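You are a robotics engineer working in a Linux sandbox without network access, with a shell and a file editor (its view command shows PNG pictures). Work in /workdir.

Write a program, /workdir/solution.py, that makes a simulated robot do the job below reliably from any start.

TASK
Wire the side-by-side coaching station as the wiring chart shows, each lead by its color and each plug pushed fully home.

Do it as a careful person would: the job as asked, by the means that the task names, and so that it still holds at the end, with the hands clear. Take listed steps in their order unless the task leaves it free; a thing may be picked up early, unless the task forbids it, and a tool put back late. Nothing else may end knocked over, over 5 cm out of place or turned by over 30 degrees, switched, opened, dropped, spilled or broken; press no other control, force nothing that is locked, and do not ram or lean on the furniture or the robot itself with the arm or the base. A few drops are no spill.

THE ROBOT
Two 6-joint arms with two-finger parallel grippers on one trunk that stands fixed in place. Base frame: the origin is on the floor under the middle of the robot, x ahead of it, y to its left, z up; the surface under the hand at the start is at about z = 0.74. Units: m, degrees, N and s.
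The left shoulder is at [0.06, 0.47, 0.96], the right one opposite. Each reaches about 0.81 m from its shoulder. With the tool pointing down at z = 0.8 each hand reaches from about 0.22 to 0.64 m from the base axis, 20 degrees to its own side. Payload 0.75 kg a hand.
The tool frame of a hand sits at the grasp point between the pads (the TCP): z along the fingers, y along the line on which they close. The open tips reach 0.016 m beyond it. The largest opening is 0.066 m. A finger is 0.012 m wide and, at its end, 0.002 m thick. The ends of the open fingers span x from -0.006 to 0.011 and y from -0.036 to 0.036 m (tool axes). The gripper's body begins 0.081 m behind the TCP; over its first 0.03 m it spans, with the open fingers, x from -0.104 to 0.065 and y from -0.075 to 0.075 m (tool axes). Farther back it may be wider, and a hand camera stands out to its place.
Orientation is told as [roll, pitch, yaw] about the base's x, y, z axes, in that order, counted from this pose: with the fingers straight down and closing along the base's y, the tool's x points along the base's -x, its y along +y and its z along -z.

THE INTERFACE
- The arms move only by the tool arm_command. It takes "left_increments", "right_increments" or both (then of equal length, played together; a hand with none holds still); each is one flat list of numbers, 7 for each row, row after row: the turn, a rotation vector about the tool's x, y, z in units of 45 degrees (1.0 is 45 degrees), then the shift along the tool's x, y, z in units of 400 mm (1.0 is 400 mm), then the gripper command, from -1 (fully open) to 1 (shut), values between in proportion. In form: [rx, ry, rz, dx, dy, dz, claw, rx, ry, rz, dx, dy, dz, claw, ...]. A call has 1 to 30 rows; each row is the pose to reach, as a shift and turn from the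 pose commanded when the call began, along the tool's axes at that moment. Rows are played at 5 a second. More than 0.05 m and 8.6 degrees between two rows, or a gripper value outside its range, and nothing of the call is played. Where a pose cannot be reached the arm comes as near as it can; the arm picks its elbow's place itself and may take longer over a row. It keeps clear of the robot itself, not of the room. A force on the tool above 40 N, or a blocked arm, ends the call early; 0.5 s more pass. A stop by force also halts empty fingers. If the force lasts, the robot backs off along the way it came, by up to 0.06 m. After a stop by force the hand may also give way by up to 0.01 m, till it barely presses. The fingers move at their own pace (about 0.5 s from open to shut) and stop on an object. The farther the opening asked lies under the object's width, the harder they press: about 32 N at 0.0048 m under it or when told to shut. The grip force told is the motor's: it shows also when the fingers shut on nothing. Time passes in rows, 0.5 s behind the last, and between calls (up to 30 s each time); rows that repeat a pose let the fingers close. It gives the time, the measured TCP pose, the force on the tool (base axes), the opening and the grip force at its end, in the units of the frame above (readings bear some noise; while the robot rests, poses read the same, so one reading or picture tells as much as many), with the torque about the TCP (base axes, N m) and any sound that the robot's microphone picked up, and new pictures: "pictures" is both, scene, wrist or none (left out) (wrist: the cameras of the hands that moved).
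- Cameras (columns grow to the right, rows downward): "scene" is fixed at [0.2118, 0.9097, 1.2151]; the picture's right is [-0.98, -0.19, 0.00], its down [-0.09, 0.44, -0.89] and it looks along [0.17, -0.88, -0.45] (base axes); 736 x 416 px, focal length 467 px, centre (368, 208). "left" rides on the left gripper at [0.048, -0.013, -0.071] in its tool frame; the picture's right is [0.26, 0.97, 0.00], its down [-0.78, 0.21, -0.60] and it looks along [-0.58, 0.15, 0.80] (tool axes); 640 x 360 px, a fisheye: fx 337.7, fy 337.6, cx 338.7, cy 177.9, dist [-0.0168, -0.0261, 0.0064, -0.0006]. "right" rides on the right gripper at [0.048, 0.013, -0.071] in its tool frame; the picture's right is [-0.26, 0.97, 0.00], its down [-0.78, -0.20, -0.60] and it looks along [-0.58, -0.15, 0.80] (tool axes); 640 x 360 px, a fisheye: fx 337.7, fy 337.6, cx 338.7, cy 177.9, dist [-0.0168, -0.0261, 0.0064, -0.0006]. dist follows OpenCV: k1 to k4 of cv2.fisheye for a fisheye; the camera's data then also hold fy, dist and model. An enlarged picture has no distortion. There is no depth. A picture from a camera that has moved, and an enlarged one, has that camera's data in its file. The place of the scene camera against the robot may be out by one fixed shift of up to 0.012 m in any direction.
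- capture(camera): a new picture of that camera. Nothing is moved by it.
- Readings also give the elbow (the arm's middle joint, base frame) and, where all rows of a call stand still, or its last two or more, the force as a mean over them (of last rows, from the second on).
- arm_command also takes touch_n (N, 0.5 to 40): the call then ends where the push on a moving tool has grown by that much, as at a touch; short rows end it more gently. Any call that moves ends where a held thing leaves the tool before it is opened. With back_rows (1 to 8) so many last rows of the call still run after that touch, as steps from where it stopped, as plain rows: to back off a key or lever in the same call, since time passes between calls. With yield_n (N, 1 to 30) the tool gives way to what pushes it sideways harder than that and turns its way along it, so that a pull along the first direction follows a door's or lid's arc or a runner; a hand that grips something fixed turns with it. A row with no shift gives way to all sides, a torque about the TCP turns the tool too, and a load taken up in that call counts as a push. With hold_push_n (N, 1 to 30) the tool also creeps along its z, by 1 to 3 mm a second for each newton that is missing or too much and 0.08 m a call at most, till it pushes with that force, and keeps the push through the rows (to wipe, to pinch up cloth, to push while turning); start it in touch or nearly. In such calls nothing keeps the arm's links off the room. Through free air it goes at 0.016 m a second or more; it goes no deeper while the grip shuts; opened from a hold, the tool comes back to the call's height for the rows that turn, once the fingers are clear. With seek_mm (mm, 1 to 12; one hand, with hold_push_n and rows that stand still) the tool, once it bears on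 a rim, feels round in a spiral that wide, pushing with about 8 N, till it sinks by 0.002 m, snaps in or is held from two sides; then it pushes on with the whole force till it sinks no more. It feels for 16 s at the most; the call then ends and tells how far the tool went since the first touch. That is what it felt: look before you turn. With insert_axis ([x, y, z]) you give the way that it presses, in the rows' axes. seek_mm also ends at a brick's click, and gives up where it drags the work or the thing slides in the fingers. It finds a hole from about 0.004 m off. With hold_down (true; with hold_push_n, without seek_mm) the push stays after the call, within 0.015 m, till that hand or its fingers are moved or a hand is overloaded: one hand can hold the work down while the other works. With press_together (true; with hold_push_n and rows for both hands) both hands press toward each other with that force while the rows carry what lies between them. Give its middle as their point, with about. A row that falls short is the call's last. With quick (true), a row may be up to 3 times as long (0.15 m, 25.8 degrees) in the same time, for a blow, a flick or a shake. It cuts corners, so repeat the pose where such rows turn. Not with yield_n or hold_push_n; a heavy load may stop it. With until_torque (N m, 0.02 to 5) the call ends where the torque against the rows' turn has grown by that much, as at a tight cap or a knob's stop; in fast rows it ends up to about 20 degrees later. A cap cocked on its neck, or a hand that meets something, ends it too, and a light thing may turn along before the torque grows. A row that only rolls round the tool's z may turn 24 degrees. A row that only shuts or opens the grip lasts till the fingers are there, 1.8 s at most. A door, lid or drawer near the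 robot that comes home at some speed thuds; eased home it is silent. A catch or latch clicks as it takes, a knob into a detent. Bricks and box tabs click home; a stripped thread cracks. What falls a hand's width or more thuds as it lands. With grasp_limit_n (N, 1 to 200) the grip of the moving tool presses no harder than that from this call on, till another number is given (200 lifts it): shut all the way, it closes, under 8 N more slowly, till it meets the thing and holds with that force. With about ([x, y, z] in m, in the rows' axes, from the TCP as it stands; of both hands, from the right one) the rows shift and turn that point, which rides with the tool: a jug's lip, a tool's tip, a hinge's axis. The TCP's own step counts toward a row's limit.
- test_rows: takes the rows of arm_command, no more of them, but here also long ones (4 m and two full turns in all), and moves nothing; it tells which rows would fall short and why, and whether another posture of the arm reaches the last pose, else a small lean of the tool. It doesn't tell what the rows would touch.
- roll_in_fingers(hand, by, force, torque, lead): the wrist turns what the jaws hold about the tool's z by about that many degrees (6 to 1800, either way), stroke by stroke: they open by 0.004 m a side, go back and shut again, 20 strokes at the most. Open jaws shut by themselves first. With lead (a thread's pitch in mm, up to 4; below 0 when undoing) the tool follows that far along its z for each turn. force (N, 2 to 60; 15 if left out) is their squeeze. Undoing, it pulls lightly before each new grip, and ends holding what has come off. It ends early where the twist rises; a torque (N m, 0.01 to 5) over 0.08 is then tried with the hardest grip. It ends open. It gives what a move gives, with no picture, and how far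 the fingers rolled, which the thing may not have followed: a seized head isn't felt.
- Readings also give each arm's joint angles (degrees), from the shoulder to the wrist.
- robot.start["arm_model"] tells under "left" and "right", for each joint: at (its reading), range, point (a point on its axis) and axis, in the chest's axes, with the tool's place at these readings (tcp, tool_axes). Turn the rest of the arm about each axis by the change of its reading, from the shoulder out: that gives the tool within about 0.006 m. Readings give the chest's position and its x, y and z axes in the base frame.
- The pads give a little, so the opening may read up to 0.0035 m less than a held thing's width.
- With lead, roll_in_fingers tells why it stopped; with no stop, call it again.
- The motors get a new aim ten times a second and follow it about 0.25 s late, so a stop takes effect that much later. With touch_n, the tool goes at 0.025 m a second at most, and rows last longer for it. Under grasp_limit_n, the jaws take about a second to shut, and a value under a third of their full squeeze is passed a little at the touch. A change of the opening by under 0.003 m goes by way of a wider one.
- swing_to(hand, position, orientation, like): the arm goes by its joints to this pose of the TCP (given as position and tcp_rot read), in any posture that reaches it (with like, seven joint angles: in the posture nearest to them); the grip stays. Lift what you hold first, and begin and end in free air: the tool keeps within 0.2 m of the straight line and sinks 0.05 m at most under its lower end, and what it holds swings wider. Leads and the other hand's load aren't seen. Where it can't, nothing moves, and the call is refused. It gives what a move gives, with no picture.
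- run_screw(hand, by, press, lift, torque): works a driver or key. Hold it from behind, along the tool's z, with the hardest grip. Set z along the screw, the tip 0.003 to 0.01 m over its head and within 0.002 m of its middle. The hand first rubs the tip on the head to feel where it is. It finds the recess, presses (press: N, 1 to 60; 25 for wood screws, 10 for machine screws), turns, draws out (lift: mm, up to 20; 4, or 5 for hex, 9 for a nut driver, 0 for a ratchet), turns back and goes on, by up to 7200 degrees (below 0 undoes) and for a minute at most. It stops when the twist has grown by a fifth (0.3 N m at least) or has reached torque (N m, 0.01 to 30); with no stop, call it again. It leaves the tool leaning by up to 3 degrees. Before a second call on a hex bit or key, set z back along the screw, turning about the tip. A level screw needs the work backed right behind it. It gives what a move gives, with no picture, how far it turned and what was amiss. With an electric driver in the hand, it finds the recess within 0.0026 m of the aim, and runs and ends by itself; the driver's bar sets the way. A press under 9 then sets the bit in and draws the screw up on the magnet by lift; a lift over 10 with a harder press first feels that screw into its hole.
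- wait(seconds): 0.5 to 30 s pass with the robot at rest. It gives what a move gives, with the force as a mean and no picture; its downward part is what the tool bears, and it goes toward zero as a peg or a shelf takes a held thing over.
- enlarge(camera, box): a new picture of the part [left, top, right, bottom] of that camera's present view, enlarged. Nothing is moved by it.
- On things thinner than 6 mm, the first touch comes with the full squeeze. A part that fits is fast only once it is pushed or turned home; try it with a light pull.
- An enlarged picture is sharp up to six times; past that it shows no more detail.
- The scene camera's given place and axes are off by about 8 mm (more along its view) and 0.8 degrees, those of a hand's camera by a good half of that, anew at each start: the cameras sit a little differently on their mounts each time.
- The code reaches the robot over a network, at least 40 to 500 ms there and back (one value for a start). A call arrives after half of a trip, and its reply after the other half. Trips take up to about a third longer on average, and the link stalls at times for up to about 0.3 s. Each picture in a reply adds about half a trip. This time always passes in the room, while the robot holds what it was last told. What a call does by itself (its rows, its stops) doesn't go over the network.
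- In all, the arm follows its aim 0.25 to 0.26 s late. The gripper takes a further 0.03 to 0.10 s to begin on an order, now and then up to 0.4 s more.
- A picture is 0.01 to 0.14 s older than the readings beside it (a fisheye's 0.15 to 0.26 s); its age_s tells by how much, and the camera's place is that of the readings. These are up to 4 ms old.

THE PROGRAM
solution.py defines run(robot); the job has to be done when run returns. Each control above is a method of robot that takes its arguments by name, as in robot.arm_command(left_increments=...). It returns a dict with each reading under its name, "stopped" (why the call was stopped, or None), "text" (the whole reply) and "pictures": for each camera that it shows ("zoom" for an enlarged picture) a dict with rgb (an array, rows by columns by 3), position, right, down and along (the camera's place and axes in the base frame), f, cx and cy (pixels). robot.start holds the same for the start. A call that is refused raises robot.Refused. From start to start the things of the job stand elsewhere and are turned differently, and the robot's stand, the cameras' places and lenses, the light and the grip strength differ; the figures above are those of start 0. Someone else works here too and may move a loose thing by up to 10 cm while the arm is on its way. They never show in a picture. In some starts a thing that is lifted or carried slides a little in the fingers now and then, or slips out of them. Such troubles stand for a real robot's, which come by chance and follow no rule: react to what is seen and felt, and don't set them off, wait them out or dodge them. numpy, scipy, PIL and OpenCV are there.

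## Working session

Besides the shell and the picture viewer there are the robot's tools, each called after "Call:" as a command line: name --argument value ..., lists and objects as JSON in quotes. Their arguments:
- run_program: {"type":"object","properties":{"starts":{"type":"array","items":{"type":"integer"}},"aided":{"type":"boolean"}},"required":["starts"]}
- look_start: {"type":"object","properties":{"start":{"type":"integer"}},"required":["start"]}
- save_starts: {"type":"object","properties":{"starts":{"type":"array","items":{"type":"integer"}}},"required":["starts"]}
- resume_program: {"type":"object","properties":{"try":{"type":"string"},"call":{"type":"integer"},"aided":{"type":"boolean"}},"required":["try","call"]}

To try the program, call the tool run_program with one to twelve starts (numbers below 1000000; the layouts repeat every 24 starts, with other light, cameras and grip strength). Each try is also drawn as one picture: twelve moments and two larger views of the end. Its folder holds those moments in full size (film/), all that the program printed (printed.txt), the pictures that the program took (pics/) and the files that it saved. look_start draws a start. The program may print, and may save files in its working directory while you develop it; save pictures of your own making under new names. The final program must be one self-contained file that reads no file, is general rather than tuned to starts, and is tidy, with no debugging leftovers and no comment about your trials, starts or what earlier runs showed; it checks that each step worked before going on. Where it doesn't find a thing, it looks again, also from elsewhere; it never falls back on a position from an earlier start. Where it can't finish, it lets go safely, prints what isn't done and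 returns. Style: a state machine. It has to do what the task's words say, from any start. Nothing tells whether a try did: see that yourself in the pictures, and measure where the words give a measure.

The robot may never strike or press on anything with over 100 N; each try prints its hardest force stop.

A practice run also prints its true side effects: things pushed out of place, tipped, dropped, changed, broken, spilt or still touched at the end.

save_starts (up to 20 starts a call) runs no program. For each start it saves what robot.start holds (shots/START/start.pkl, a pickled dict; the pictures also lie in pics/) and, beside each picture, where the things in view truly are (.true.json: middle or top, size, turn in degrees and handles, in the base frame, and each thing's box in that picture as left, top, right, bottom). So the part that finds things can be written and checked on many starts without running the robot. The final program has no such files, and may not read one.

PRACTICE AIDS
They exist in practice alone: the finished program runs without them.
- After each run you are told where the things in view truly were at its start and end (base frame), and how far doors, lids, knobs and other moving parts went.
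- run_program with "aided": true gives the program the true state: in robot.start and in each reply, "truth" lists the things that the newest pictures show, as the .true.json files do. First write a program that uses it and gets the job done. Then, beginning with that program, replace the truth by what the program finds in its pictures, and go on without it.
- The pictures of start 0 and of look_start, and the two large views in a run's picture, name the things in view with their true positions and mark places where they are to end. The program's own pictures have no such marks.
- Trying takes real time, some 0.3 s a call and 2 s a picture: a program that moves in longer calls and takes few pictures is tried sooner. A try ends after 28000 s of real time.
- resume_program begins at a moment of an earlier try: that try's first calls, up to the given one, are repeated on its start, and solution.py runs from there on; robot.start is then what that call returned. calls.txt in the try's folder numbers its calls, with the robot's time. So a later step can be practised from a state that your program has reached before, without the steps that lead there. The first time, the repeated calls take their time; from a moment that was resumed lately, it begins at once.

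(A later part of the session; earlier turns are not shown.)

```bash
cd /workdir; cat src/80_job.py
```

```text
# ---------------------------------------------------------------- the job

PATIENCE = 12  # setbacks with one lead before it is given up
MOST_STEPS = 900
MOST_INTERRUPTIONS = 20
# For the left arm: where along the devices it looks, its camera's heading and dip in degrees, and its distance.
CALIBRATION_VIEWS = ((250, 0, 55, 340), (150, -30, 50, 320), (50, -55, 42, 300), (320, 35, 62, 280),
                     (200, -10, 70, 300), (300, -20, 45, 340), (100, -40, 60, 360), (220, 20, 50, 380))


class Job:
    """The state machine: each state is a method that returns the next one."""

    def __init__(self, robot):
        self.robot, self.table = robot, Table()
        station = find_station(robot.start["pictures"]["scene"])
        self.arms = [Arm(robot, name, station) for name in ("left", "right")]
        self.arm = self.arms[1]  # the arm that is over the table; the other is parked
        self.wiring = {}  # socket: colour
        self.confirmed = set()  # sockets whose plug was seen home since a lead was last moved
        self.snapped = set()  # sockets whose plug was heard to snap in
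        self.setbacks, self.presses = Counter(), Counter()
        self.last_seen = {}  # colour: where along the devices its loose plug lay before the lead was moved
        self.colour = self.socket = self.grasp = self.stuck = self.tow = self.home = None
        self.held = None  # what is in the fingers, with its pose in the tool's axes
        self.misses = 0

    def run(self):
        state, interruptions = self.calibrate, 0
        for _ in range(MOST_STEPS):
            note("==", state.__name__, self.colour, self.socket and self.socket.name, self.setbacks[self.colour])  #DEV
            if _state["t"] > DEV_LIMIT or state.__name__ == DEV_STOP: break  #DEV
            try:
                state = state()
            except (Interrupted, self.robot.Refused) as reason:
                self.setback(f"a move was interrupted ({reason})")
                state, interruptions = self.recover, interruptions + 1
            except Exception: import traceback; note("!! BUG", traceback.format_exc().replace("\n", " | ")[-700:]); state, interruptions = self.recover, interruptions + 5  #DEV
            if state is None or interruptions > MOST_INTERRUPTIONS:
                break
        self.finish()

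    def finish(self):
        """Lets go, takes the hand clear and tells what is not done."""
        for step in [self.put_back] * self.holding + [self.let_go] * (self.arm.opening == 0) + [self.arm.park]:
            try:
                step()
            except (Interrupted, self.robot.Refused) as reason:
                print("A last move was interrupted:", reason)
        missing = [f"{colour} lead into {socket.name}" for socket, colour in self.wiring.items() if socket not in self.confirmed]
        if missing or not self.wiring:
            print("Not done, or not seen done:", ", ".join(missing) or "all leads; the chart was not read")
        else:
            print("All plugs are home.")

    def use(self, arm):
        if arm is not self.arm:
            self.arm.park()
        self.arm = arm
        return arm

    def face(self, point, distance, heading, dip, arms=None):
        """Takes a hand to where its camera sees the point from about that direction (degrees)."""
        options = []
        for arm, swing, nod in product(arms or self.arms, (0, -25, 25, -50, 50, -80, 80, 180), (0, -12, 12, -25)):
            pose = arm.viewing(point, (heading + swing) * DEG, (dip + nod) * DEG, distance)
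            change = min(abs(swing), 220 - abs(swing)) / 50 + abs(nod) / 20 + 1.5 * (arm is not self.arm)
            options.append((arm.strain(pose) + change + 20 - self.table.clearance(pose, OPEN), arm, pose))
        _, arm, pose = min(options, key=lambda option: option[0])
        self.use(arm).opening = OPEN
        arm.fly(pose)
        return arm

    def setback(self, reason, weight=1.0):
        self.setbacks[self.colour] += weight
        return note("!!", reason)  #DEV
        print(f"{self.colour} lead: {reason}" if self.colour else reason)

    def vacant(self, colour):
        return [socket for socket, wired in self.wiring.items() if wired == colour and socket not in self.table.seated]

    # States that look round

    def calibrate(self):
        """Calibrates each arm against the devices."""
        for arm in self.arms:
            mounted, learnt = False, 0
            for y, heading, dip, distance in CALIBRATION_VIEWS:
                focus = np.array([0, arm.side * y, SOCKET_HEIGHT])
                self.face(focus, distance, arm.side * heading, dip, [arm])
                mounted = mounted or arm.find_mount()
                learnt += arm.learn_from(arm.look(focus, 170), focus)
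                if learnt == 4:
                    break
        return self.read_chart

    def read_chart(self):
        """Reads from the chart which colour goes into which socket."""
        for y, heading, dip in ((0, 25, 30), (120, -25, 30), (-120, 10, 35), (60, 40, 25), (-60, -40, 25)):
            guess = BEHIND_DEVICES.shifted(y * Y)
            arm = self.face(guess.p, 520, heading, dip)
            chart = find_chart(arm.look(guess.p, 360), guess, spread((3, 1, 5), (25, 80, 10)))
            if chart:
                view = arm.look(chart.p, 240)
                chart = find_chart(view, chart, spread(1, 5))
            if chart and (wiring := read_wiring(view, chart)):
                self.wiring = wiring
                note("wiring", list(wiring.values()))  #DEV
                return self.survey
        return None

    def survey(self):
        """Looks over the table for all plugs."""
        for y in (-290, -110, 70, 250, 430):
            self.scan(y, 70, SHAPES)
        return self.choose

    def scan(self, y, heading, colours):
        point = np.array([-115, y, 0])
        view = self.face(point, 300, -np.copysign(heading, y), 72).look(point, 175)
        self.arm.learn_from(view, np.array([0, np.clip(y, -360, 360), SOCKET_HEIGHT]))
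        return self.table.update(view, colours)

    def search(self):
        """Looks over the table for the lead's loose plugs, beginning where they were last."""
        middle = self.last_seen.get(self.colour, np.mean([socket.y for socket in self.vacant(self.colour)]) + 60)
        heading = (70, 20, 110)[int(self.setbacks[self.colour]) % 3]
        for offset in (0, 170, -170, 340, -340):
            self.scan(np.clip(middle + offset, -520, 520), heading, [self.colour] if offset else SHAPES)
            if self.table.all_found(self.colour):
                break
        return self.choose_grasp

    # States that take a plug

    def choose(self):
        """Picks the lead to go on with: a begun one, or one that lies near the devices and on top of the others."""
        table = self.table

        def turn_of(colour):
            plugs, ends = table.plugs(colour), [socket.y for socket, wired in self.wiring.items() if wired == colour]
            others = [plug for other in SHAPES if other != colour for plug in table.plugs(other)]
            burying = sum(table.buries(socket, others) for socket in self.vacant(colour))
            covered = sum(table.in_the_way(plug)[0] for plug in plugs)
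            distance = -max((plug.middle[0] for plug in plugs), default=-150)
            begun = (colour == self.colour) + (table.unplugged(colour) == 1)
            return self.setbacks[colour] // 4, distance + 0.2 * np.ptp(ends) + 150 * (burying + covered - begun)

        leads = [colour for colour in SHAPES if table.unplugged(colour) and self.setbacks[colour] < PATIENCE]
        if not leads:
            return self.inspect
        note("order", *[f"{c}:{turn_of(c)[1]:.0f}" for c in leads])  #DEV
        self.colour, self.tow = min(leads, key=turn_of), None
        table.whim = min(self.setbacks[self.colour] / 2, 2)
        return self.choose_grasp if table.all_found(self.colour) else self.search

    def choose_grasp(self):
        """Picks the plug, its socket and the grasp.

        The plug nearer the devices goes first, as the stiff cable would drag it against them otherwise,
        and into the socket that leaves the cable uncrossed.
        """
        table, options = self.table, []
        plugs, sockets = table.plugs(self.colour), self.vacant(self.colour)
        for plug in plugs:
            others = [other for other in plugs if other is not plug]
            dragging = sum(ramp(other.middle[0], -170, -110) * ramp(other.middle[0] - plug.middle[0], 5, 25) for other in others)
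            hindrance, failures = table.in_the_way(plug)[0], table.failures(plug)
            trouble = 12 * dragging - 4 * table.trust(plug)
            options.append((trouble + 11, plug, None, None))
            for socket in sockets:
                direct = table.direct_grasp(self.arms, plug, socket)
                grasp = direct or table.any_grasp(self.arms, plug)
                crossed = sum(plug.footprint.inv(other.middle)[1] for other in others) * sum(end.y - socket.y for end in sockets) < -1
                if grasp:
                    cost = min(grasp.cost, 4) + 3 * (direct is None) + 4 * crossed + 4 * table.buries(socket, others)
                    options.append((trouble + cost + 8 * hindrance + 5.5 * (failures % 3), plug, grasp, socket))
        _, self.stuck, self.grasp, self.socket = min(options, key=lambda option: option[0], default=(None,) * 4)
        if self.grasp: note("grasp", self.grasp.arm.name, self.grasp.plug.middle, self.grasp.plug.pose.heading / DEG, "lean", self.grasp.lean / DEG, "roll", self.grasp.roll / DEG, self.grasp.backward, _)  #DEV
        return self.approach if self.grasp else self.choose_cord

    def choose_cord(self):
        """For a plug that is out of sight or cannot be gripped, picks a piece of its cable to draw it out by."""
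        table, stuck = self.table, self.stuck
        seated = [Plug(colour, Pose(p=socket.centre)) for socket, colour in table.seated.items() if colour == self.colour]
        self.setback("a plug cannot be gripped where it lies" if stuck else "no loose plug is in sight", 0.5)
        if not stuck and not seated:
            return self.choose
        plug = stuck or seated[0]
        point = plug.footprint((-60 if stuck else -130, 0, 0))
        heading = -np.copysign(70, point[1]) + 40 * table.whim * table.random.uniform(-1, 1)
        view = self.face(point, 300, heading, 75).look(point, 190)
        found = table.update(view, [self.colour])
        if stuck:
            table.failed.append(stuck)
            table.forget(stuck)
            plug = next((other for other in found if other.is_at(stuck, 12)), stuck)
            path, end, unseen = follow_cord(view, plug), plug.middle, 25
        else:
            path = follow_cord(view, plug)
            path = path[np.cumprod(path[:, 0] > -265) > 0][::-1]
            end, unseen = path[0], CORD_LENGTH + 25 - 5 * len(path)
        options = []
        for length, piece in list(cord_pieces(path, self.colour))[:50:2]:
            hindrance = table.in_the_way(piece)[0] + 0.2 * table.failures(piece)
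            if hindrance < 0.2 + 0.25 * table.whim and len(options) < 5 and (grasp := table.any_grasp(self.arms, piece)):
                options.append((grasp.cost + 12 * hindrance + length / 30, grasp, Tow(end, unseen + length)))
                mark([view], "cord", piece.pose @ Pose(p=(-13, 0, 0)))  #DEV
        if not options:
            return self.choose
        _, self.grasp, self.tow = min(options, key=lambda option: option[0])
        note("cord", self.grasp.arm.name, self.grasp.plug.middle, self.grasp.plug.pose.heading / DEG, "lean", self.grasp.lean / DEG, "roll", self.grasp.roll / DEG, self.grasp.backward, self.tow)  #DEV
        return self.approach

    def approach(self):
        """Hovers over the plug and makes sure that it still lies there and can be gripped."""
        table, grasp, arm = self.table, self.grasp, self.use(self.grasp.arm)
        arm.opening, expected = 44, grasp.plug
        arm.fly(grasp.hover)
        view = arm.look(expected.middle, 60)
        table.forget(expected)
        near = [plug for plug in table.update(view, [self.colour]) if plug.is_at(expected, 25)]
        if self.tow or not near:
            plug = refit(view, expected, spread((0.1, 0.1, 4), (3, 4, 0.1)), -BODY_LENGTH / 2)
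            near = [plug if self.tow else judged(view, plug)]
            mark([view], "cord", plug.pose @ Pose(p=(-13, 0, 0))); note("refit score", near[0].score)  #DEV
        for plug in near:
            if plug.score > 0.25 and np.all(abs(expected.footprint.step_to(plug.footprint)) < spread(15, 18)):
                grasp.plug = refit(view, plug if self.tow else propped(view, plug), spread(0.5, 0.4), -BODY_LENGTH / 2)
                grasp.along, grasp.covered = table.in_the_way(grasp.plug)[1], crossed_by_cable(view, grasp.plug)
                truth_note("hover", arm, grasp.plug.pose, self.colour); note("hindrance", *table.in_the_way(grasp.plug), "pitch", grasp.plug.pitch / DEG, "covered", grasp.covered)  #DEV
                if table.grasp_cost(grasp) < np.inf and arm.can_reach(grasp.pose(JAW_ROOM, 1)):
                    return self.take
        if all(np.all(abs(expected.footprint.step_to(plug.footprint)) < spread(15, 18)) for plug in near):
            table.failed.append(expected)
        self.setback("it does not lie as it was seen", 0.25)
        return self.choose

    def take(self):
        """Lowers the fingertips to the table either side of the plug and grips it."""
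        grasp, arm, plug, table = self.grasp, self.arm, self.grasp.plug, self.table
        arm.opening = plug.across + JAW_ROOM
        for height in (24, 19, 15):
            arm.go(grasp.pose(JAW_ROOM, height), pace=0.4)
            if abs(arm.pose.step_to(grasp.pose(JAW_ROOM, height))[4]) < 2:
                break
        self.confirmed.clear()
        self.last_seen[self.colour] = plug.middle[1]
        table.loose = [other for other in table.loose if other.colour != self.colour]
        arm.go(grasp.pose(JAW_ROOM, 2.5 if grasp.roll else 5), pace=0.2, free=False)
        room = 3 if grasp.roll else 7  # a rolled hand gets deep enough only with its fingers close together
        arm.opening, goal = plug.across + room, grasp.pose(room)
        if grasp.roll:
            arm.grip(arm.opening)
        for height in (0, -1.5, -3):
            arm.go(goal.shifted(height * Z), pace=0.2, free=False)
            if arm.pose.p[2] < goal.p[2] + 1.2 or arm.force[2] > 9:
                break
        aloft = max(arm.pose.p[2] - goal.p[2], 0)
        arm.grip(0)
        self.held, self.misses = replace(plug, pose=goal.shifted(aloft * Z).inv @ grasp.axis), 0
        truth_note("gripped", arm, arm.pose @ self.held.pose, self.colour); note("aloft", aloft, arm.gap)  #DEV
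        if self.holding and arm.thickness < plug.shape.width + 2.5:
            return self.lift
        table.failed.append(plug)
        self.setback("something else is between the fingers" if self.holding else "the fingers shut on nothing")
        return self.let_go

    @property
    def holding(self):
        return self.held is not None and self.arm.thickness > 0.6 * self.held.shape.height

    def lift(self):
        """Draws the plug out from under a cable that crosses it, lifts it and sees how it sits in the fingers."""
        arm, grasp, held = self.arm, self.grasp, self.held
        if self.tow:
            arm.go(arm.pose.shifted(20 * Z), pace=0.3)
            return self.put_down if self.holding else self.let_go
        back = -40 * grasp.covered * grasp.plug.footprint.R[:, 0]
        if self.table.clearance(arm.pose.shifted(back), 20) < 2 or arm.strain(grasp.hover.shifted(back)) == np.inf:
            back = 0 * back
        arm.go(arm.pose.shifted(4 * Z), arm.pose.shifted(back + 12 * Z), grasp.hover.shifted(back), pace=0.3)
        if not self.holding:
            self.table.failed.append(grasp.plug)
            self.setback("the plug slipped out")
            return self.let_go
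        if abs(arm.thickness - held.shape.width) > 1:
            self.setback("the plug is not held by its sides")
            return self.put_down
        if not grasp.backward:
            view = arm.look(arm.pose(held.middle), 45)
            view.built = 0 * view.built
            seen = held_plug(view, replace(held, pose=arm.pose @ held.pose))
            mark([view], self.colour, seen.pose); note("lifted", seen.score, held.pose.step_to(arm.pose.inv @ seen.pose) / spread(1, 1)); truth_note("lifted", arm, seen.pose, self.colour)  #DEV
            if seen.score > 0.25:
                held.pose = arm.pose.inv @ seen.pose
        return self.carry if self.find_home() else self.put_down

    def find_home(self):
        """Works out the held plug's pose in its socket. Tells whether the hand can bring it there as it holds it."""
        tool = self.held.pose.inv
        strain, self.home = entry(self.arm, self.socket, tool)
        return strain < np.inf and self.table.clearance(self.home @ tool, 24) > 0.5 and (self.home @ tool)(np.vstack(HAND))[:, 2].min() > 8

    # States that plug it in

    def carry(self):
        """Takes the plug to just in front of its socket."""
        self.arm.fly(self.home.shifted(-31 * X) @ self.held.pose.inv, height=65, pace=0.7)
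        return self.align

    def align(self):
        """Sees the plug and the socket together, and brings the tip up to the hole with all joints going forward."""
        arm, socket, held = self.arm, self.socket, self.held
        if not self.holding:
            self.setback("the plug slipped out")
            return self.let_go
        view = arm.look(socket.centre - 20 * X, 60)
        hand = view.hidden
        view.hidden = hand | view.cover([part.at(arm.pose @ held.pose) for part in held.parts], 2.5)
        arm.learn_from(view, socket.centre)
        view.hidden, tool = hand, view.pose @ arm.mount.inv
        sigma = spread((0.1, 9, 2), (4, 0.4, 1.2)) if self.misses else spread((0.1, 3, 1.5), (2, 0.4, 0.7))
        seen = refit(view, replace(held, pose=tool @ held.pose), sigma, GRIP_AT)
        mark([view], self.colour, seen.pose); note("in hand", seen.score, held.pose.step_to(tool.inv @ seen.pose) / spread(1, 1)); truth_note("align", arm, seen.pose, self.colour)  #DEV
        if seen.score > 0.25:
            held.pose = tool.inv @ seen.pose
        if self.misses > (2 if seen.score > 0.36 else 0) or not self.find_home():
            self.setback("the plug does not go in as it is held")
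            return self.put_down
        touch = arm.pose @ tool.inv @ self.home @ Pose(p=-held.shape.tip[0] * X) @ held.pose.inv
        for _ in range(3):
            for back in (11.5, 7, 2.5):
                arm.go(touch.shifted(-back * X), pace=0.3)
            if np.linalg.norm((arm.pose @ held.pose).p[1:] - (touch @ held.pose).p[1:]) < 1.3:
                break
        truth_note("before", arm, Pose(p=socket.centre - held.shape.tip[0] * X) @ held.pose.inv @ touch.inv @ arm.pose @ held.pose, self.colour)  #DEV
        return self.insert

    def insert(self):
        """Pushes the plug in till it snaps home, or backs off if it does not get there."""
        arm, socket, seated = self.arm, self.socket, self.table.seated
        seated[socket] = self.colour
        self.snapped.discard(socket)
        for force, seek in ((19, 1.5), (24, 4)):
            if arm.push(force, seek):
                truth_note("pushed", arm, arm.pose @ self.held.pose, self.colour)  #DEV
                self.snapped.add(socket)
                return self.let_go
            truth_note("pushed", arm, arm.pose @ self.held.pose, self.colour)  #DEV
            off = (arm.pose @ self.held.pose).p - socket.centre
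            if not -0.5 * self.held.shape.tip[0] < off[0] < 4 or np.linalg.norm(off[1:]) > 4:
                mark([arm.look(self.socket.centre - 10 * X, 30)], self.colour, arm.pose @ self.held.pose)  #DEV
                arm.go(self.home.shifted(-31 * X) @ self.held.pose.inv, pace=0.2, rest=1)
                if not self.holding:
                    break
                del seated[socket]
                self.misses += 1
                return self.align
        self.let_go()
        return self.check

    def put_down(self):
        """Lays down what is held where the plug can be taken better; one held by its flat faces is rolled to tip over."""
        arm, held = self.arm, self.held
        if self.tow:
            pose = self.table.towing_place(arm, held, self.tow)
        else:
            on_side = not held.shape.round and abs(arm.thickness - held.shape.height) < 1
            roll = on_side * 52 * DEG * self.table.random.choice((-1, 1))
            pose = self.table.resting_place(self.arms, arm, held, self.socket, roll)
        self.setbacks[self.colour] += 0.4
        if pose is None:
            return self.put_back
        self.last_seen[self.colour] = pose.p[1]
        arm.fly(pose.shifted(15 * Z), height=25 if self.tow else 45, pace=0.6)
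        arm.go(pose, pace=0.2, free=False)
        return self.let_go

    def put_back(self):
        """Lays what is held back where it was taken."""
        self.table.failed.append(self.grasp.plug)
        self.held = None
        self.arm.fly(self.grasp.pose(JAW_ROOM, 20), height=45, pace=0.4)
        self.arm.go(self.grasp.pose(JAW_ROOM, 4), pace=0.2, free=False)
        return self.let_go

    def let_go(self):
        """Opens the fingers a little and takes them clear: a rolled hand sideways first, any other straight up."""
        arm = self.arm
        arm.grip(np.clip(arm.gap + 10, 18, 32))
        self.held, back = None, -arm.pose.R[:, 2]
        if abs(arm.pose.R[2, 1]) > 0.6:
            arm.shift(25 * back * (1, 1, 0.2), 45 * back + 30 * Z)
        else:
            arm.shift(18 * Z + 4 * back, 30 * back + (90 if self.tow else 30) * Z)
        return self.choose

    def recover(self):
        """After an interrupted move: lays back what is still held, or else lets go and lifts the hand."""
        if self.holding:
            return self.put_back
        self.let_go()
        return self.choose if self.wiring else self.calibrate

    # States that check the work

    def inspect(self):
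        """Has each plug checked that has not been seen home since a lead was last moved."""
        due = [socket for socket, colour in self.table.seated.items() if socket not in self.confirmed and self.presses[socket] < 5]
        self.socket = max(due, key=lambda socket: self.arm.side * socket.y, default=None)
        return self.check if due else None

    def check(self):
        """Looks along the devices' front at how deep the plug sits in its socket, and at its neighbours."""
        socket, seated = self.socket, self.table.seated
        point = socket.centre - 10 * X - 40 * self.arm.side * Y
        view = self.face(point, 220, -np.copysign(80, socket.y), 68).look(point, 95)
        self.arm.learn_from(view, socket.centre)
        seen = {other: seated_plug(view, other, seated[other]) for other in seated if abs(other.y - point[1]) < 65}
        for other, plug in seen.items():
            tried = other in self.snapped or self.presses[other]
            if tried and plug.score > 0.33 and plug.pose.p[0] > -0.9 - 0.3 * min(self.presses[other], 2):
                self.confirmed.add(other)
        if socket in self.confirmed:
            return self.choose
        self.colour = seated[socket]
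        if seen[socket].score > 0.25:
            self.setback("the plug is not fully home")
            self.grasp = Grasp(self.arm, seen[socket], 0, 0)
            return self.press
        del seated[socket]
        self.last_seen[self.colour], self.presses[socket] = socket.y, 0
        self.setback("the plug is not in its socket")
        return self.choose

    def press(self):
        """Grips a plug that stands out of its socket, by turns at its body and behind it, and pushes it home."""
        socket, plug = self.socket, self.grasp.plug
        self.presses[socket] += 1
        along = -BODY_LENGTH - 8 if self.presses[socket] % 2 else GRIP_AT - 2
        grips = [(arm, Pose(p=plug.pose.p) @ grip_pose(lean, 6, along), lean) for arm, lean in product(self.arms, LEANS)]
        arm, pose, _ = min(grips, key=lambda grip: grip[0].strain(grip[1].shifted(10 * X)) + abs(grip[2] - 26 * DEG))
        self.use(arm).opening = plug.across + JAW_ROOM
        arm.fly(pose.shifted((-12, 0, 35)))
        for offset in ((-8, 0, 18), (-4, 0, 1), (0, 0, 0)):
            arm.go(pose.shifted(offset), pace=0.3)
        arm.grip(0)
        arm.push(24, 4)
        self.let_go()
        return self.check


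def run(robot):
    Job(robot).run()
    flush()  #DEV
```

```bash
cd /workdir; cat src/70_plan.py; cat src/60_arm.py
```

```text
# ---------------------------------------------------------------- planning

LEANS = np.radians([22, 30, 16, 38, 46])
ROLLS = np.radians([0, -12, 12, -22, 22, -30, 30])
SLANT = np.radians([2.2, 0, 1.5])  # half of the roll and yaw that a socket's play allows a plug
GRIP_AT = -15.5  # the middle of the pads along a plug
JAW_ROOM = 13.0  # how much wider than a plug the fingers open
SHADOW_OR_THING = 0.6  # how much a black patch on the table counts as clutter
AROUND_PLUG = grid(range(-33, 18, 3), range(-21, 22, 3), (0,))


def shove(pose, goal):
    """How far a move to the goal drives a plug back along its stiff cable, whose loop then pushes other things."""
    return max((pose.p - goal) @ pose.R[:, 0], 0)


def grip_pose(lean, depth, along=GRIP_AT):
    """The tool in a plug's frame, with the fingertips `depth` past the plug's axis."""
    R = tool_axes(0, lean)
    tips = grid((-1.5, 8.5), (0,), (16,)) @ R.T
    middle = tips.mean(axis=0)
    on_axis = middle - R[:, 2] * (middle[2] - tips[:, 2].min() - depth) / R[2, 2]
    return Pose(R, along * X - on_axis)


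def entry(arm, socket, tool):
    """The strain, and the plug's pose when home, if held by a tool at this pose in its frame.

    Where the socket is at the end of the arm's reach, the plug is slanted a little toward the shoulder.
    """
    options = []
    for share in (0, 1, 2):
        home = Pose(turn(-arm.side * share * SLANT), socket.centre)
        options.append((max(arm.strain(home.shifted(x * X) @ tool) for x in (3, -30)) + 0.4 * share, home))
    return min(options, key=lambda option: option[0])


@lru_cache(maxsize=None)
def entry_strain(arm, socket, lean):
    return entry(arm, socket, grip_pose(lean, 6))[0]


@dataclass
class Grasp:
    """A way of taking a plug off the table."""
    arm: Arm
    plug: Plug
    lean: float
    roll: float
    backward: bool = False
    along: float = GRIP_AT
    covered: bool = False
    cost: float = np.inf

    @property
    def axis(self):
        """The plug's frame once the shut fingers have set it square to them."""
        return Pose(self.plug.footprint.R @ turn(self.plug.pitch * Y) @ turn(self.roll * X), self.plug.pose.p)

    def pose(self, room, height=0.0):
        """The tool this high above where its fingers, `room` wider than the plug, reach down round it."""
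        about = Pose(turn(np.pi * self.backward * Z), self.along * X)
        pose = self.axis @ about @ grip_pose(self.lean, self.plug.upright / 2, 0)
        lowest = min(pose(part.points)[:, 2].min() for part in fingers(self.plug.across + room, FINGER))
        return pose.shifted(self.axis.R[:, 2] * max(-lowest, 0) / self.axis.R[2, 2] + height * Z)

    @property
    def hover(self):
        pose = self.pose(JAW_ROOM, 50)
        return pose.shifted(-30 * pose.R[:, 2] * (1, 1, 0))


@dataclass
class Tow:
    """A plug that is to be drawn by its cable: where it is or was lost from sight, and how far it is from the grip."""
    end: np.ndarray
    length: float


class Table:
    """What is known to lie on the table and to sit in the sockets."""
    CORNER = np.array([-320.0, -640.0])
    CELLS = (440, 1280)

    def __init__(self):
        self.loose, self.seated = [], {}
        self.failed = []  # plugs as they lay when a try at taking them failed
        self.random, self.whim = np.random.default_rng(0), 0.0  # whim: how much chance varies the choice of grasp
        self.clutter = np.full(self.CELLS, 0.3, np.float32)
        self.cells = np.dstack([np.moveaxis(np.indices(self.CELLS), 0, -1) + self.CORNER + 0.5, np.full(self.CELLS, 2.0)])

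    def update(self, view, colours):
        """Takes over what the view shows: the clutter, and the loose plugs of these colours."""
        seen = view.shows_well(self.cells)
        things = np.max([view.likeness(colour) * (SHADOW_OR_THING if colour == "black" else 1) for colour in SHAPES], axis=0)
        self.clutter[seen] = sample(things, view.project(self.cells[seen]))
        view.built = view.built | view.cover([part.at(Pose(p=socket.centre)) for socket, colour in self.seated.items()
                                              for part in SHAPES[colour].parts(colour)], 3.0)
        found = [plug for colour in colours for plug in find_plugs(view, colour)]
        for plug in found: mark([view], plug.colour, plug.pose); note("    plug", plug.colour, plug.middle, plug.pose.heading / DEG, plug.score, plug.on_side)  #DEV

        def outdated(old):
            body = old.pose(grid(range(-34, 0, 4), (-2, 2), (0,)))
            gone = view.shows_well(body).all() and sample(view.likeness(old.colour), view.project(body)).mean() < 0.2
            return gone or any(new.is_at(old, 12) and (new.score > old.score - 0.1 or not new.is_at(old, 7)) for new in found)

        kept = [old for old in self.loose if not outdated(old)]
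        self.loose = kept + [new for new in found if not any(new.is_at(old, 12) for old in kept)]
        return found

    def failures(self, plug):
        return sum(plug.is_at(other, 15) for other in self.failed)

    def trust(self, plug):
        return plug.score - 0.06 * self.failures(plug)

    def unplugged(self, colour):
        return 2 - list(self.seated.values()).count(colour)

    def plugs(self, colour, least=0.3):
        """The likeliest loose plugs of a lead."""
        likely = [plug for plug in self.loose if plug.colour == colour and self.trust(plug) > least]
        return sorted(likely, key=self.trust, reverse=True)[:self.unplugged(colour)]

    def all_found(self, colour):
        return len(self.plugs(colour, 0.46)) == self.unplugged(colour)

    def buries(self, socket, plugs):
        """How much a plug in this socket would stand in the way of taking these loose ones."""
        return sum(ramp(abs(plug.middle[1] - socket.y), 45, 20) * ramp(plug.middle[0], -150, -50) for plug in plugs)

    def forget(self, plug):
        self.loose = [other for other in self.loose if not plug.is_at(other, 8)]

    def litter(self, points):
        """The share of these places on the table that something covers."""
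        return sample(self.clutter, (points[:, :2] - self.CORNER)[:, ::-1], 1.0).mean()

    def in_the_way(self, plug):
        """How much lies where the fingers would close on a plug, at the best place along it, and that place."""
        strip = grid(np.arange(-7, 7), plug.across / 2 + np.arange(2, 9), (0,))
        strips = np.vstack([strip, strip * (1, -1, 1)])
        return min((self.litter(plug.footprint(strips + x * X)) + abs(x - GRIP_AT) / 40, x) for x in GRIP_AT + np.arange(-3, 3))

    def clearance(self, pose, opening):
        """The hand's distance from the devices, the chart's side of the table and the seated plugs."""
        boxes = [[(150, -450, 0), (500, 450, 300)]]
        for part in DEVICES:
            low, high = part.points.min(axis=0), part.points.max(axis=0)
            boxes += [[low, (*high[:2], (2 * DEVICE_HEIGHT + high[2]) / 3)], [low + 30 * X, high + 10 * Z]]
        boxes += [socket.centre + [(-40, -7, -6), (0, 7, 6)] for socket in self.seated]
        low, high = np.array(boxes, float).transpose(1, 0, 2)[:, :, None]
        points = pose(hand_points(round(opening)))
        points = points[points[:, 0] > -60]
        return np.linalg.norm(points - np.clip(points, low, high), axis=2).min(initial=20)

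    def grasp_cost(self, grasp):
        pose = grasp.pose(JAW_ROOM)
        cost = grasp.arm.strain(pose)
        if cost == np.inf or pose(np.vstack(HAND))[:, 2].min() < 5:
            return np.inf
        room = min(self.clearance(pose, grasp.plug.across + JAW_ROOM), self.clearance(grasp.hover, 44))
        if room < 2 or grasp.arm.strain(grasp.hover) == np.inf:
            return np.inf
        cost += self.whim * self.random.random()
        return cost + 2 * ramp(room, 9, 2) + (grasp.roll / (18 * DEG)) ** 2 + abs(grasp.lean - LEANS[0]) / (30 * DEG)

    def direct_grasp(self, arms, plug, socket, rolls=ROLLS):
        """The easiest grasp with which the same hand can also put the plug into the socket, or None."""
        grasps = []
        for arm, lean in product(arms, LEANS):
            strain = entry_strain(arm, socket, lean)
            for roll in rolls if strain < np.inf else ():
                grasps.append(Grasp(arm, plug, lean, roll))
                grasps[-1].cost = 1.5 * strain + 0.4 * (lean < LEANS[0]) + self.grasp_cost(grasps[-1])
        return min((grasp for grasp in grasps if grasp.cost < np.inf), key=lambda grasp: grasp.cost, default=None)

    def any_grasp(self, arms, plug):
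        """The easiest grasp for moving the plug on the table, or None."""
        grasps = [Grasp(arm, plug, *how) for arm in arms for how in product(np.radians([22, 0, 38, -20]), ROLLS, (False, True))]
        for grasp in grasps:
            grasp.cost = self.grasp_cost(grasp) + grasp.backward
        return min((grasp for grasp in grasps if grasp.cost < np.inf), key=lambda grasp: grasp.cost, default=None)

    def set_down(self, arm, pose):
        """The pose lowered till the fingertips all but touch the table, or None if the arm cannot take it at ease."""
        pose = pose.shifted((2.5 - pose(hand_points(round(arm.gap + 6)))[:, 2].min()) * Z)
        return pose if arm.strain(pose) < 1.2 and self.clearance(pose, 30) > 8 else None

    def resting_place(self, arms, arm, held, socket, roll):
        """The tool's pose that lays the held plug, rolled, on a bare spot from which it can be plugged in."""
        now = arm.pose @ held.pose
        anchors = [end.centre for end, colour in self.seated.items() if colour == held.colour]
        spots = [Pose(turn(heading * DEG * Z), (x, y, held.shape.height / 2))
                 for x, y, heading in product(range(-135, -50, 25), range(-420, 440, 30), range(-90, 181, 30))]

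        def trouble(spot):
            taut = any(np.linalg.norm(spot.p - anchor) > 300 for anchor in anchors)
            way = np.linalg.norm(spot.p - now.p) + 1.5 * abs(spot.p[1] - socket.y) + 2 * shove(now, spot.p)
            turning = abs(wrap(spot.heading - now.heading)) + 0.8 * abs(spot.heading)
            return 10 * taut + 12 * self.litter(spot(AROUND_PLUG)) + way / 300 + turning / 3

        easiest = 1.5 * min(entry_strain(taker, socket, lean) for taker, lean in product(arms, LEANS))
        fallback = None
        for spot in sorted(spots, key=trouble)[:400]:
            pose = self.set_down(arm, spot @ Pose(turn(roll * X)) @ held.pose.inv)
            grasp = pose and self.direct_grasp(arms, replace(held, pose=spot), socket, (0,))
            if grasp and grasp.cost < easiest + 2 + self.whim:
                return pose
            fallback = fallback or pose
        return fallback

    def towing_place(self, arm, held, tow):
        """The tool's pose that lays the held cable so that its plug is drawn onto a bare spot in the open."""
        now = arm.pose @ held.pose
        anchors = [end.centre - 60 * X for end, colour in self.seated.items() if colour == held.colour]
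        slack = [max(CORD_LENGTH - tow.length - 40, np.linalg.norm(now.p - anchor)) for anchor in anchors]

        def trouble(spot):
            taut = any(np.linalg.norm(spot - anchor) > most for anchor, most in zip(anchors, slack))
            drawn = np.linalg.norm(spot - tow.end) - tow.length
            landing = tow.end + unit(spot - tow.end) * drawn
            outside = max(abs(landing[0] + 130) - 55, 0) + max(40 - drawn, 0)
            litter = self.litter(landing + AROUND_PLUG) + 0.3 * self.litter(spot + AROUND_PLUG)
            return 100 * taut + outside / 20 + 6 * litter + np.linalg.norm(spot - now.p) / 120

        for spot in sorted(grid(range(-200, -50, 20), range(-480, 500, 20), (2,)), key=trouble)[:60]:
            swing = wrap(np.arctan2(*(tow.end - spot)[1::-1]) - now.heading)
            for share in (0.7, 0.35, 0):
                pose = self.set_down(arm, Pose(turn((now.heading + share * swing) * Z), spot) @ held.pose.inv)
                if pose:
                    return pose
        return None


OPEN = 66.0
JOINT_LAG = np.radians([0.15, 0.5, 0.42, 0.1, 0.2, 0.15])  # how far a joint comes to rest behind its command
LAG_PER_TORQUE = np.radians([0, 0.085, 0, 0, 0, 0])
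PLATE = np.array([(-500, -900, 0), (186, 900, 840)])  # the robot's own plate, in the base frame
MOVED = np.radians([0.15, 0.2, 0.25, 0.3, 0.3, 0.3])


class Interrupted(Exception):
    """A move ended early or could not be made."""


@lru_cache(maxsize=None)
def hand_points(opening):
    """Points all over the hand, in the tool's axes."""
    pieces = HAND + [part.points for part in fingers(opening, FINGER, KNUCKLE, CARRIAGE)]
    share = np.linspace(0, 1, 7)[:, None, None, None]
    return np.unique(np.vstack([(share * p[:, None] + (1 - share) * p).reshape(-1, 3) for p in pieces]).round(1), axis=0)


def fisheye_pixels(picture, rays):
    intrinsics = np.array([[picture["f"], 0, picture["cx"]], [0, picture["fy"], picture["cy"]], [0, 0, 1]])
    flat = (rays[:, :2] / np.maximum(rays[:, 2:], 1e-3))[None]
    return cv2.fisheye.distortPoints(flat, intrinsics, np.array(picture["dist"], float))[0]


class Arm:
    """One arm with its gripper and camera. Poses are the tool's true ones in the station's frame."""

    def __init__(self, robot, name, station):
        self.robot, self.name, self.side = robot, name, 1 if name == "left" else -1
        chest = Pose(turn(rotvec(np.array(robot.start["chest axes"]).T)), 1000 * np.array(robot.start["chest position"]))
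        self.linkage = Linkage(robot.start["arm_model"][name], chest)
        self.lens = robot.start["pictures"][name]
        self.read(robot.start)
        self.aim, self.aim_doubt, self.opening = self.reading, 4.0, OPEN
        self.told_mount = self.reading.inv @ camera_pose(self.lens)
        self.calibration = Calibration(self.linkage, station.inv, self.told_mount)

    def read(self, reply):
        turned = Rotation.from_euler("xyz", reply[self.name + "_tcp_rot"], degrees=True).as_matrix()
        self.reading = Pose(turned @ TOOL_DOWN, 1000 * np.array(reply[self.name + "_position"]))
        told = np.radians(reply[self.name + "_joint angles"])[self.linkage.used]
        self.q = self.linkage.inverse(self.reading, told)[0]
        self.gap = 1000 * reply[self.name + "_finger_gap"]
        self.force = np.array(reply[self.name + "_force"])
        self.reply = reply

    @property
    def pose(self):
        return self.calibration.tool(self.q)

    @property
    def thickness(self):
        """The width of what the fingers hold, allowing for the pads' give."""
        return self.gap + 1.2

    @property
    def mount(self):
        return self.calibration.mount

    def lag(self, q):
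        return JOINT_LAG + LAG_PER_TORQUE * abs(self.linkage.weight_torques(q))

    def posture(self, pose):
        """The joint readings for a pose, with the elbow up and the wrist bent down, or None out of reach."""
        local = self.calibration.base.inv @ pose
        x, y, _ = local(-200 * Z) - self.linkage.points[1]
        waist = -self.side * np.arctan2(y, x)
        twist = waist + self.side * np.arctan2(-local.R[0, 1], local.R[1, 1])
        q, miss = self.calibration.joints(pose, np.array([waist, 0.4, 1.5, 0, 1.2, twist]))
        q = wrap(q)
        within = np.all((q > self.linkage.limits[:, 0]) & (q < self.linkage.limits[:, 1]))
        return q if miss < 1 and within and q[4] > 0 else None

    def strain(self, pose):
        """How awkward the posture for a pose is: 0 at ease, infinite where it should not be taken."""
        hand = (self.calibration.base.inv @ pose)(hand_points(30))
        q = self.posture(pose) if np.linalg.norm(hand - np.clip(hand, *PLATE), axis=1).min() > 5 else None
        if q is None:
            return np.inf
        shoulder, (elbow, forearm, wrist, twist) = q[1] / DEG, abs(q[2:]) / DEG
        shares = np.array([ramp(shoulder, 61, 68.5), ramp(elbow, 60, 32), ramp(elbow, 135, 160), ramp(forearm, 30, 90),
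                           ramp(wrist, 32, 11), ramp(wrist, 105, 120), ramp(twist, 155, 169)])
        return np.sum(shares ** 2) if shares.max() < 1 else np.inf

    def rows(self, aims):
        rows = [np.r_[self.aim.step_to(aim) / spread(45, 400), 1 - 2 * min(self.opening / OPEN, 1)] for aim in aims]
        return {self.name + "_increments": np.ravel(rows).tolist()}

    def can_reach(self, pose):
        """Asks the robot itself whether it gets from here to a pose nearby."""
        aim = self.linkage.forward(self.calibration.joints(pose, self.q)[0])[0]
        return "fall short" not in self.robot.test_rows(**self.rows([aim]))["text"]

    def play(self, aims, **options):
        """Commands a row for each aim, a pose as the readings give it. Returns why it was stopped, if it was."""
        for first in range(0, len(aims), 30):
            batch = aims[first:first + 30]
            self.read(self.robot.arm_command(**self.rows(batch), **options))
            line, self.aim = [self.aim] + batch, batch[-1]
            if "on the row's line" in self.reply["text"]:
                passed = [a.moved(a.step_to(b) * k) for a, b in zip(line, batch) for k in np.linspace(0, 1, 20)]
                self.aim, self.aim_doubt = min(passed, key=lambda aim: np.linalg.norm(aim.p - self.reading.p)), 2.0
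            elif "now the measured" in self.reply["text"] or np.any(abs(self.aim.step_to(self.reading)) > spread(12, 70)):
                self.aim, self.aim_doubt = self.reading, 4.0
            trace(self, options)  #DEV
            if self.reply["stopped"]:
                return self.reply["stopped"]
        return None

    def follow_aim(self, before):
        """After a free move, corrects the belief of where the command lies by how far each joint trails it."""
        command, moved, lag = self.linkage.inverse(self.aim, self.q)[0], self.q - before, self.lag(self.q)
        trail = command - self.q
        usual = np.where(abs(moved) > MOVED, np.sign(moved) * lag, np.clip(trail, -1.2 * lag, 1.2 * lag))
        gain = 1.0 if abs(usual - trail).max() > 2 * DEG else self.aim_doubt / (self.aim_doubt + 1)
        self.aim, self.aim_doubt = self.linkage.forward(command + gain * (usual - trail))[0], gain + 0.6

    def way(self, start, end, pace):
        """The aims between two postures: the tool goes straight and turns as the joints would turn it."""
        first, last = self.linkage.forward(start)[0], self.linkage.forward(end)[0]
        count = 1
        while True:
            shares = np.arange(1, count + 1) / count
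            aims = [Pose(self.linkage.forward(start + k * (end - start))[0].R, first.p + k * (last.p - first.p)) for k in shares]
            steps = np.array([a.step_to(b) for a, b in zip([first] + aims, aims)]) / spread(8.2, 47)
            excess = np.linalg.norm(steps.reshape(-1, 3), axis=1).max() / pace
            if excess <= 1:
                return aims
            count = int(count * excess) + 1

    def go(self, *poses, pace=1.0, rest=0, free=True):
        """Moves through poses, commanding each joint beyond its goal by the lag that it will keep."""
        aims, goal, command = [], self.q, self.linkage.inverse(self.aim, self.q)[0]
        for pose in poses:
            before, goal, start = goal, self.posture(pose), command
            if goal is None:
                raise Interrupted("out of reach")
            command = goal + self.lag(goal) * np.clip((goal - before) / (0.06 * DEG), -1, 1)
            aims += self.way(start, command, pace)
        stopped = self.play(aims + aims[-1:] * rest)
        if stopped:
            raise Interrupted(stopped)
        if free:
            self.follow_aim(before)
        note("      go", (goal - self.q) / DEG, self.pose.p - pose.p)  #DEV

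    def fly(self, pose, height=120, pace=1.0):
        """Moves to a pose by a way on which the whole hand keeps this high above the table."""
        def raised(low):
            return low.shifted(max(height - low(hand_points(OPEN))[:, 2].min(), 0) * Z)

        if np.all(abs(self.pose.step_to(pose)) < spread(12, 25)):
            return self.go(pose, pace=0.5, rest=1)
        ends = [raised(end) for end in (self.pose, pose) if raised(end).p[2] > end.p[2] + 5]
        return self.go(*[end for end in ends if self.posture(end) is not None], pose, pace=pace, rest=2)

    def park(self):
        self.fly(self.calibration.base @ Pose(tool_axes(0, 0), (310, self.side * 470, TABLE_HEIGHT + 220)))

    def grip(self, opening):
        self.opening = opening
        self.play([self.aim] * 2)

    def shift(self, *shifts):
        """Shifts the command through these offsets, as far as the arm can follow."""
        corners = np.vstack([np.zeros(3), *shifts]) @ self.calibration.base.R
        self.play([self.aim.shifted(offset) for a, b in zip(corners, corners[1:])
                   for offset in np.linspace(a, b, 2 + int(np.linalg.norm(b - a) / 18))[1:]])

    def push(self, force, seek):
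        """Pushes toward the devices, feeling for a hole, and eases off again. Tells whether something snapped in."""
        start = self.reading
        self.play([self.aim] * 6, hold_push_n=force, seek_mm=seek, insert_axis=self.pose.R[0].tolist())
        snapped = "snap" in self.reply["text"].partition("heard:")[2].split("\n")[0]
        if not self.reply["stopped"]:
            self.aim, self.aim_doubt = self.aim.shifted(self.reading.p - start.p - self.force[0] / 3 * X), 4.0
        for _ in range(3):
            if self.force[0] < -8:
                self.shift(self.force[0] / 4 * X)
        return snapped

    def look(self, point, radius):
        """An enlarged view of what lies within `radius` of a point."""
        camera = self.pose @ self.mount
        corners = fisheye_pixels(self.lens, camera.inv(point) + radius * grid((-1, 1), (-1, 1), (0,)))
        size = np.array(self.lens["rgb"].shape[1::-1])
        box = np.r_[np.clip(corners.min(axis=0), 0, size - 60), np.clip(corners.max(axis=0), 60, size)]
        picture = self.robot.enlarge(camera=self.name, box=np.round(box).astype(int).tolist())["pictures"]["zoom"]
        view = View(picture, camera)
        view.hidden = view.cover([part.at(self.pose) for part in fingers(self.gap, FINGER, KNUCKLE)], 0.7)
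        view.built = view.cover(DEVICES, 2.0)
        keep(self, view, picture)  #DEV
        return view

    def find_mount(self):
        """Finds the camera's true place on the hand from its view of the open fingers."""
        view = self.look(self.pose((0, 0, 5)), 55)
        view.pose, view.hidden, view.built = Pose(), 0 * view.hidden, view.hidden | view.built
        parts, sigma = [part.at(self.told_mount.inv) for part in fingers(self.gap, FINGER)], spread(0.4, (3.5, 3.5, 7))
        pose = Match(view, parts, Pose(), (0.7, 2), 3).search(sigma, 2500)[0]
        pose, _, found = fit_pose([view], parts, pose, Pose(), sigma, (2, 1, 0.5, 0.4), 1)
        self.calibration.mount = self.told_mount @ pose.inv
        note("mount", self.name, self.mount.p, found)  #DEV
        return found > 0.3

    def learn_from(self, view, focus):
        """Corrects the view's pose against the devices, and the calibration with it. Tells whether it could."""
        doubt = self.calibration.doubt(self.q, focus)
        guess = view.pose  #DEV
        covariance = locate_view(view, focus, doubt)
        note("    learn", self.name, doubt / spread(1, 1), covariance is not None and Pose(p=focus).step_to(view.pose @ guess.inv @ Pose(p=focus)) / spread(1, 1))  #DEV
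        if covariance is not None:
            self.calibration.learn(self.q, view.pose, focus, covariance)
            view.built = view.cover(DEVICES, 2.0)
        return covariance is not None

    def viewing(self, point, heading, dip, distance):
        """The tool's pose from which the camera sees a point just past the fingertips."""
        ray = unit(np.array([24.0, 0.0, 16.0]) - self.mount.p)
        R = tool_axes(0, np.arccos(-ray[0]) - dip)
        R = turn((heading - np.arctan2(*(R @ ray)[1::-1])) * Z) @ R
        return Pose(R, point - R @ (self.mount.p + distance * ray))
```

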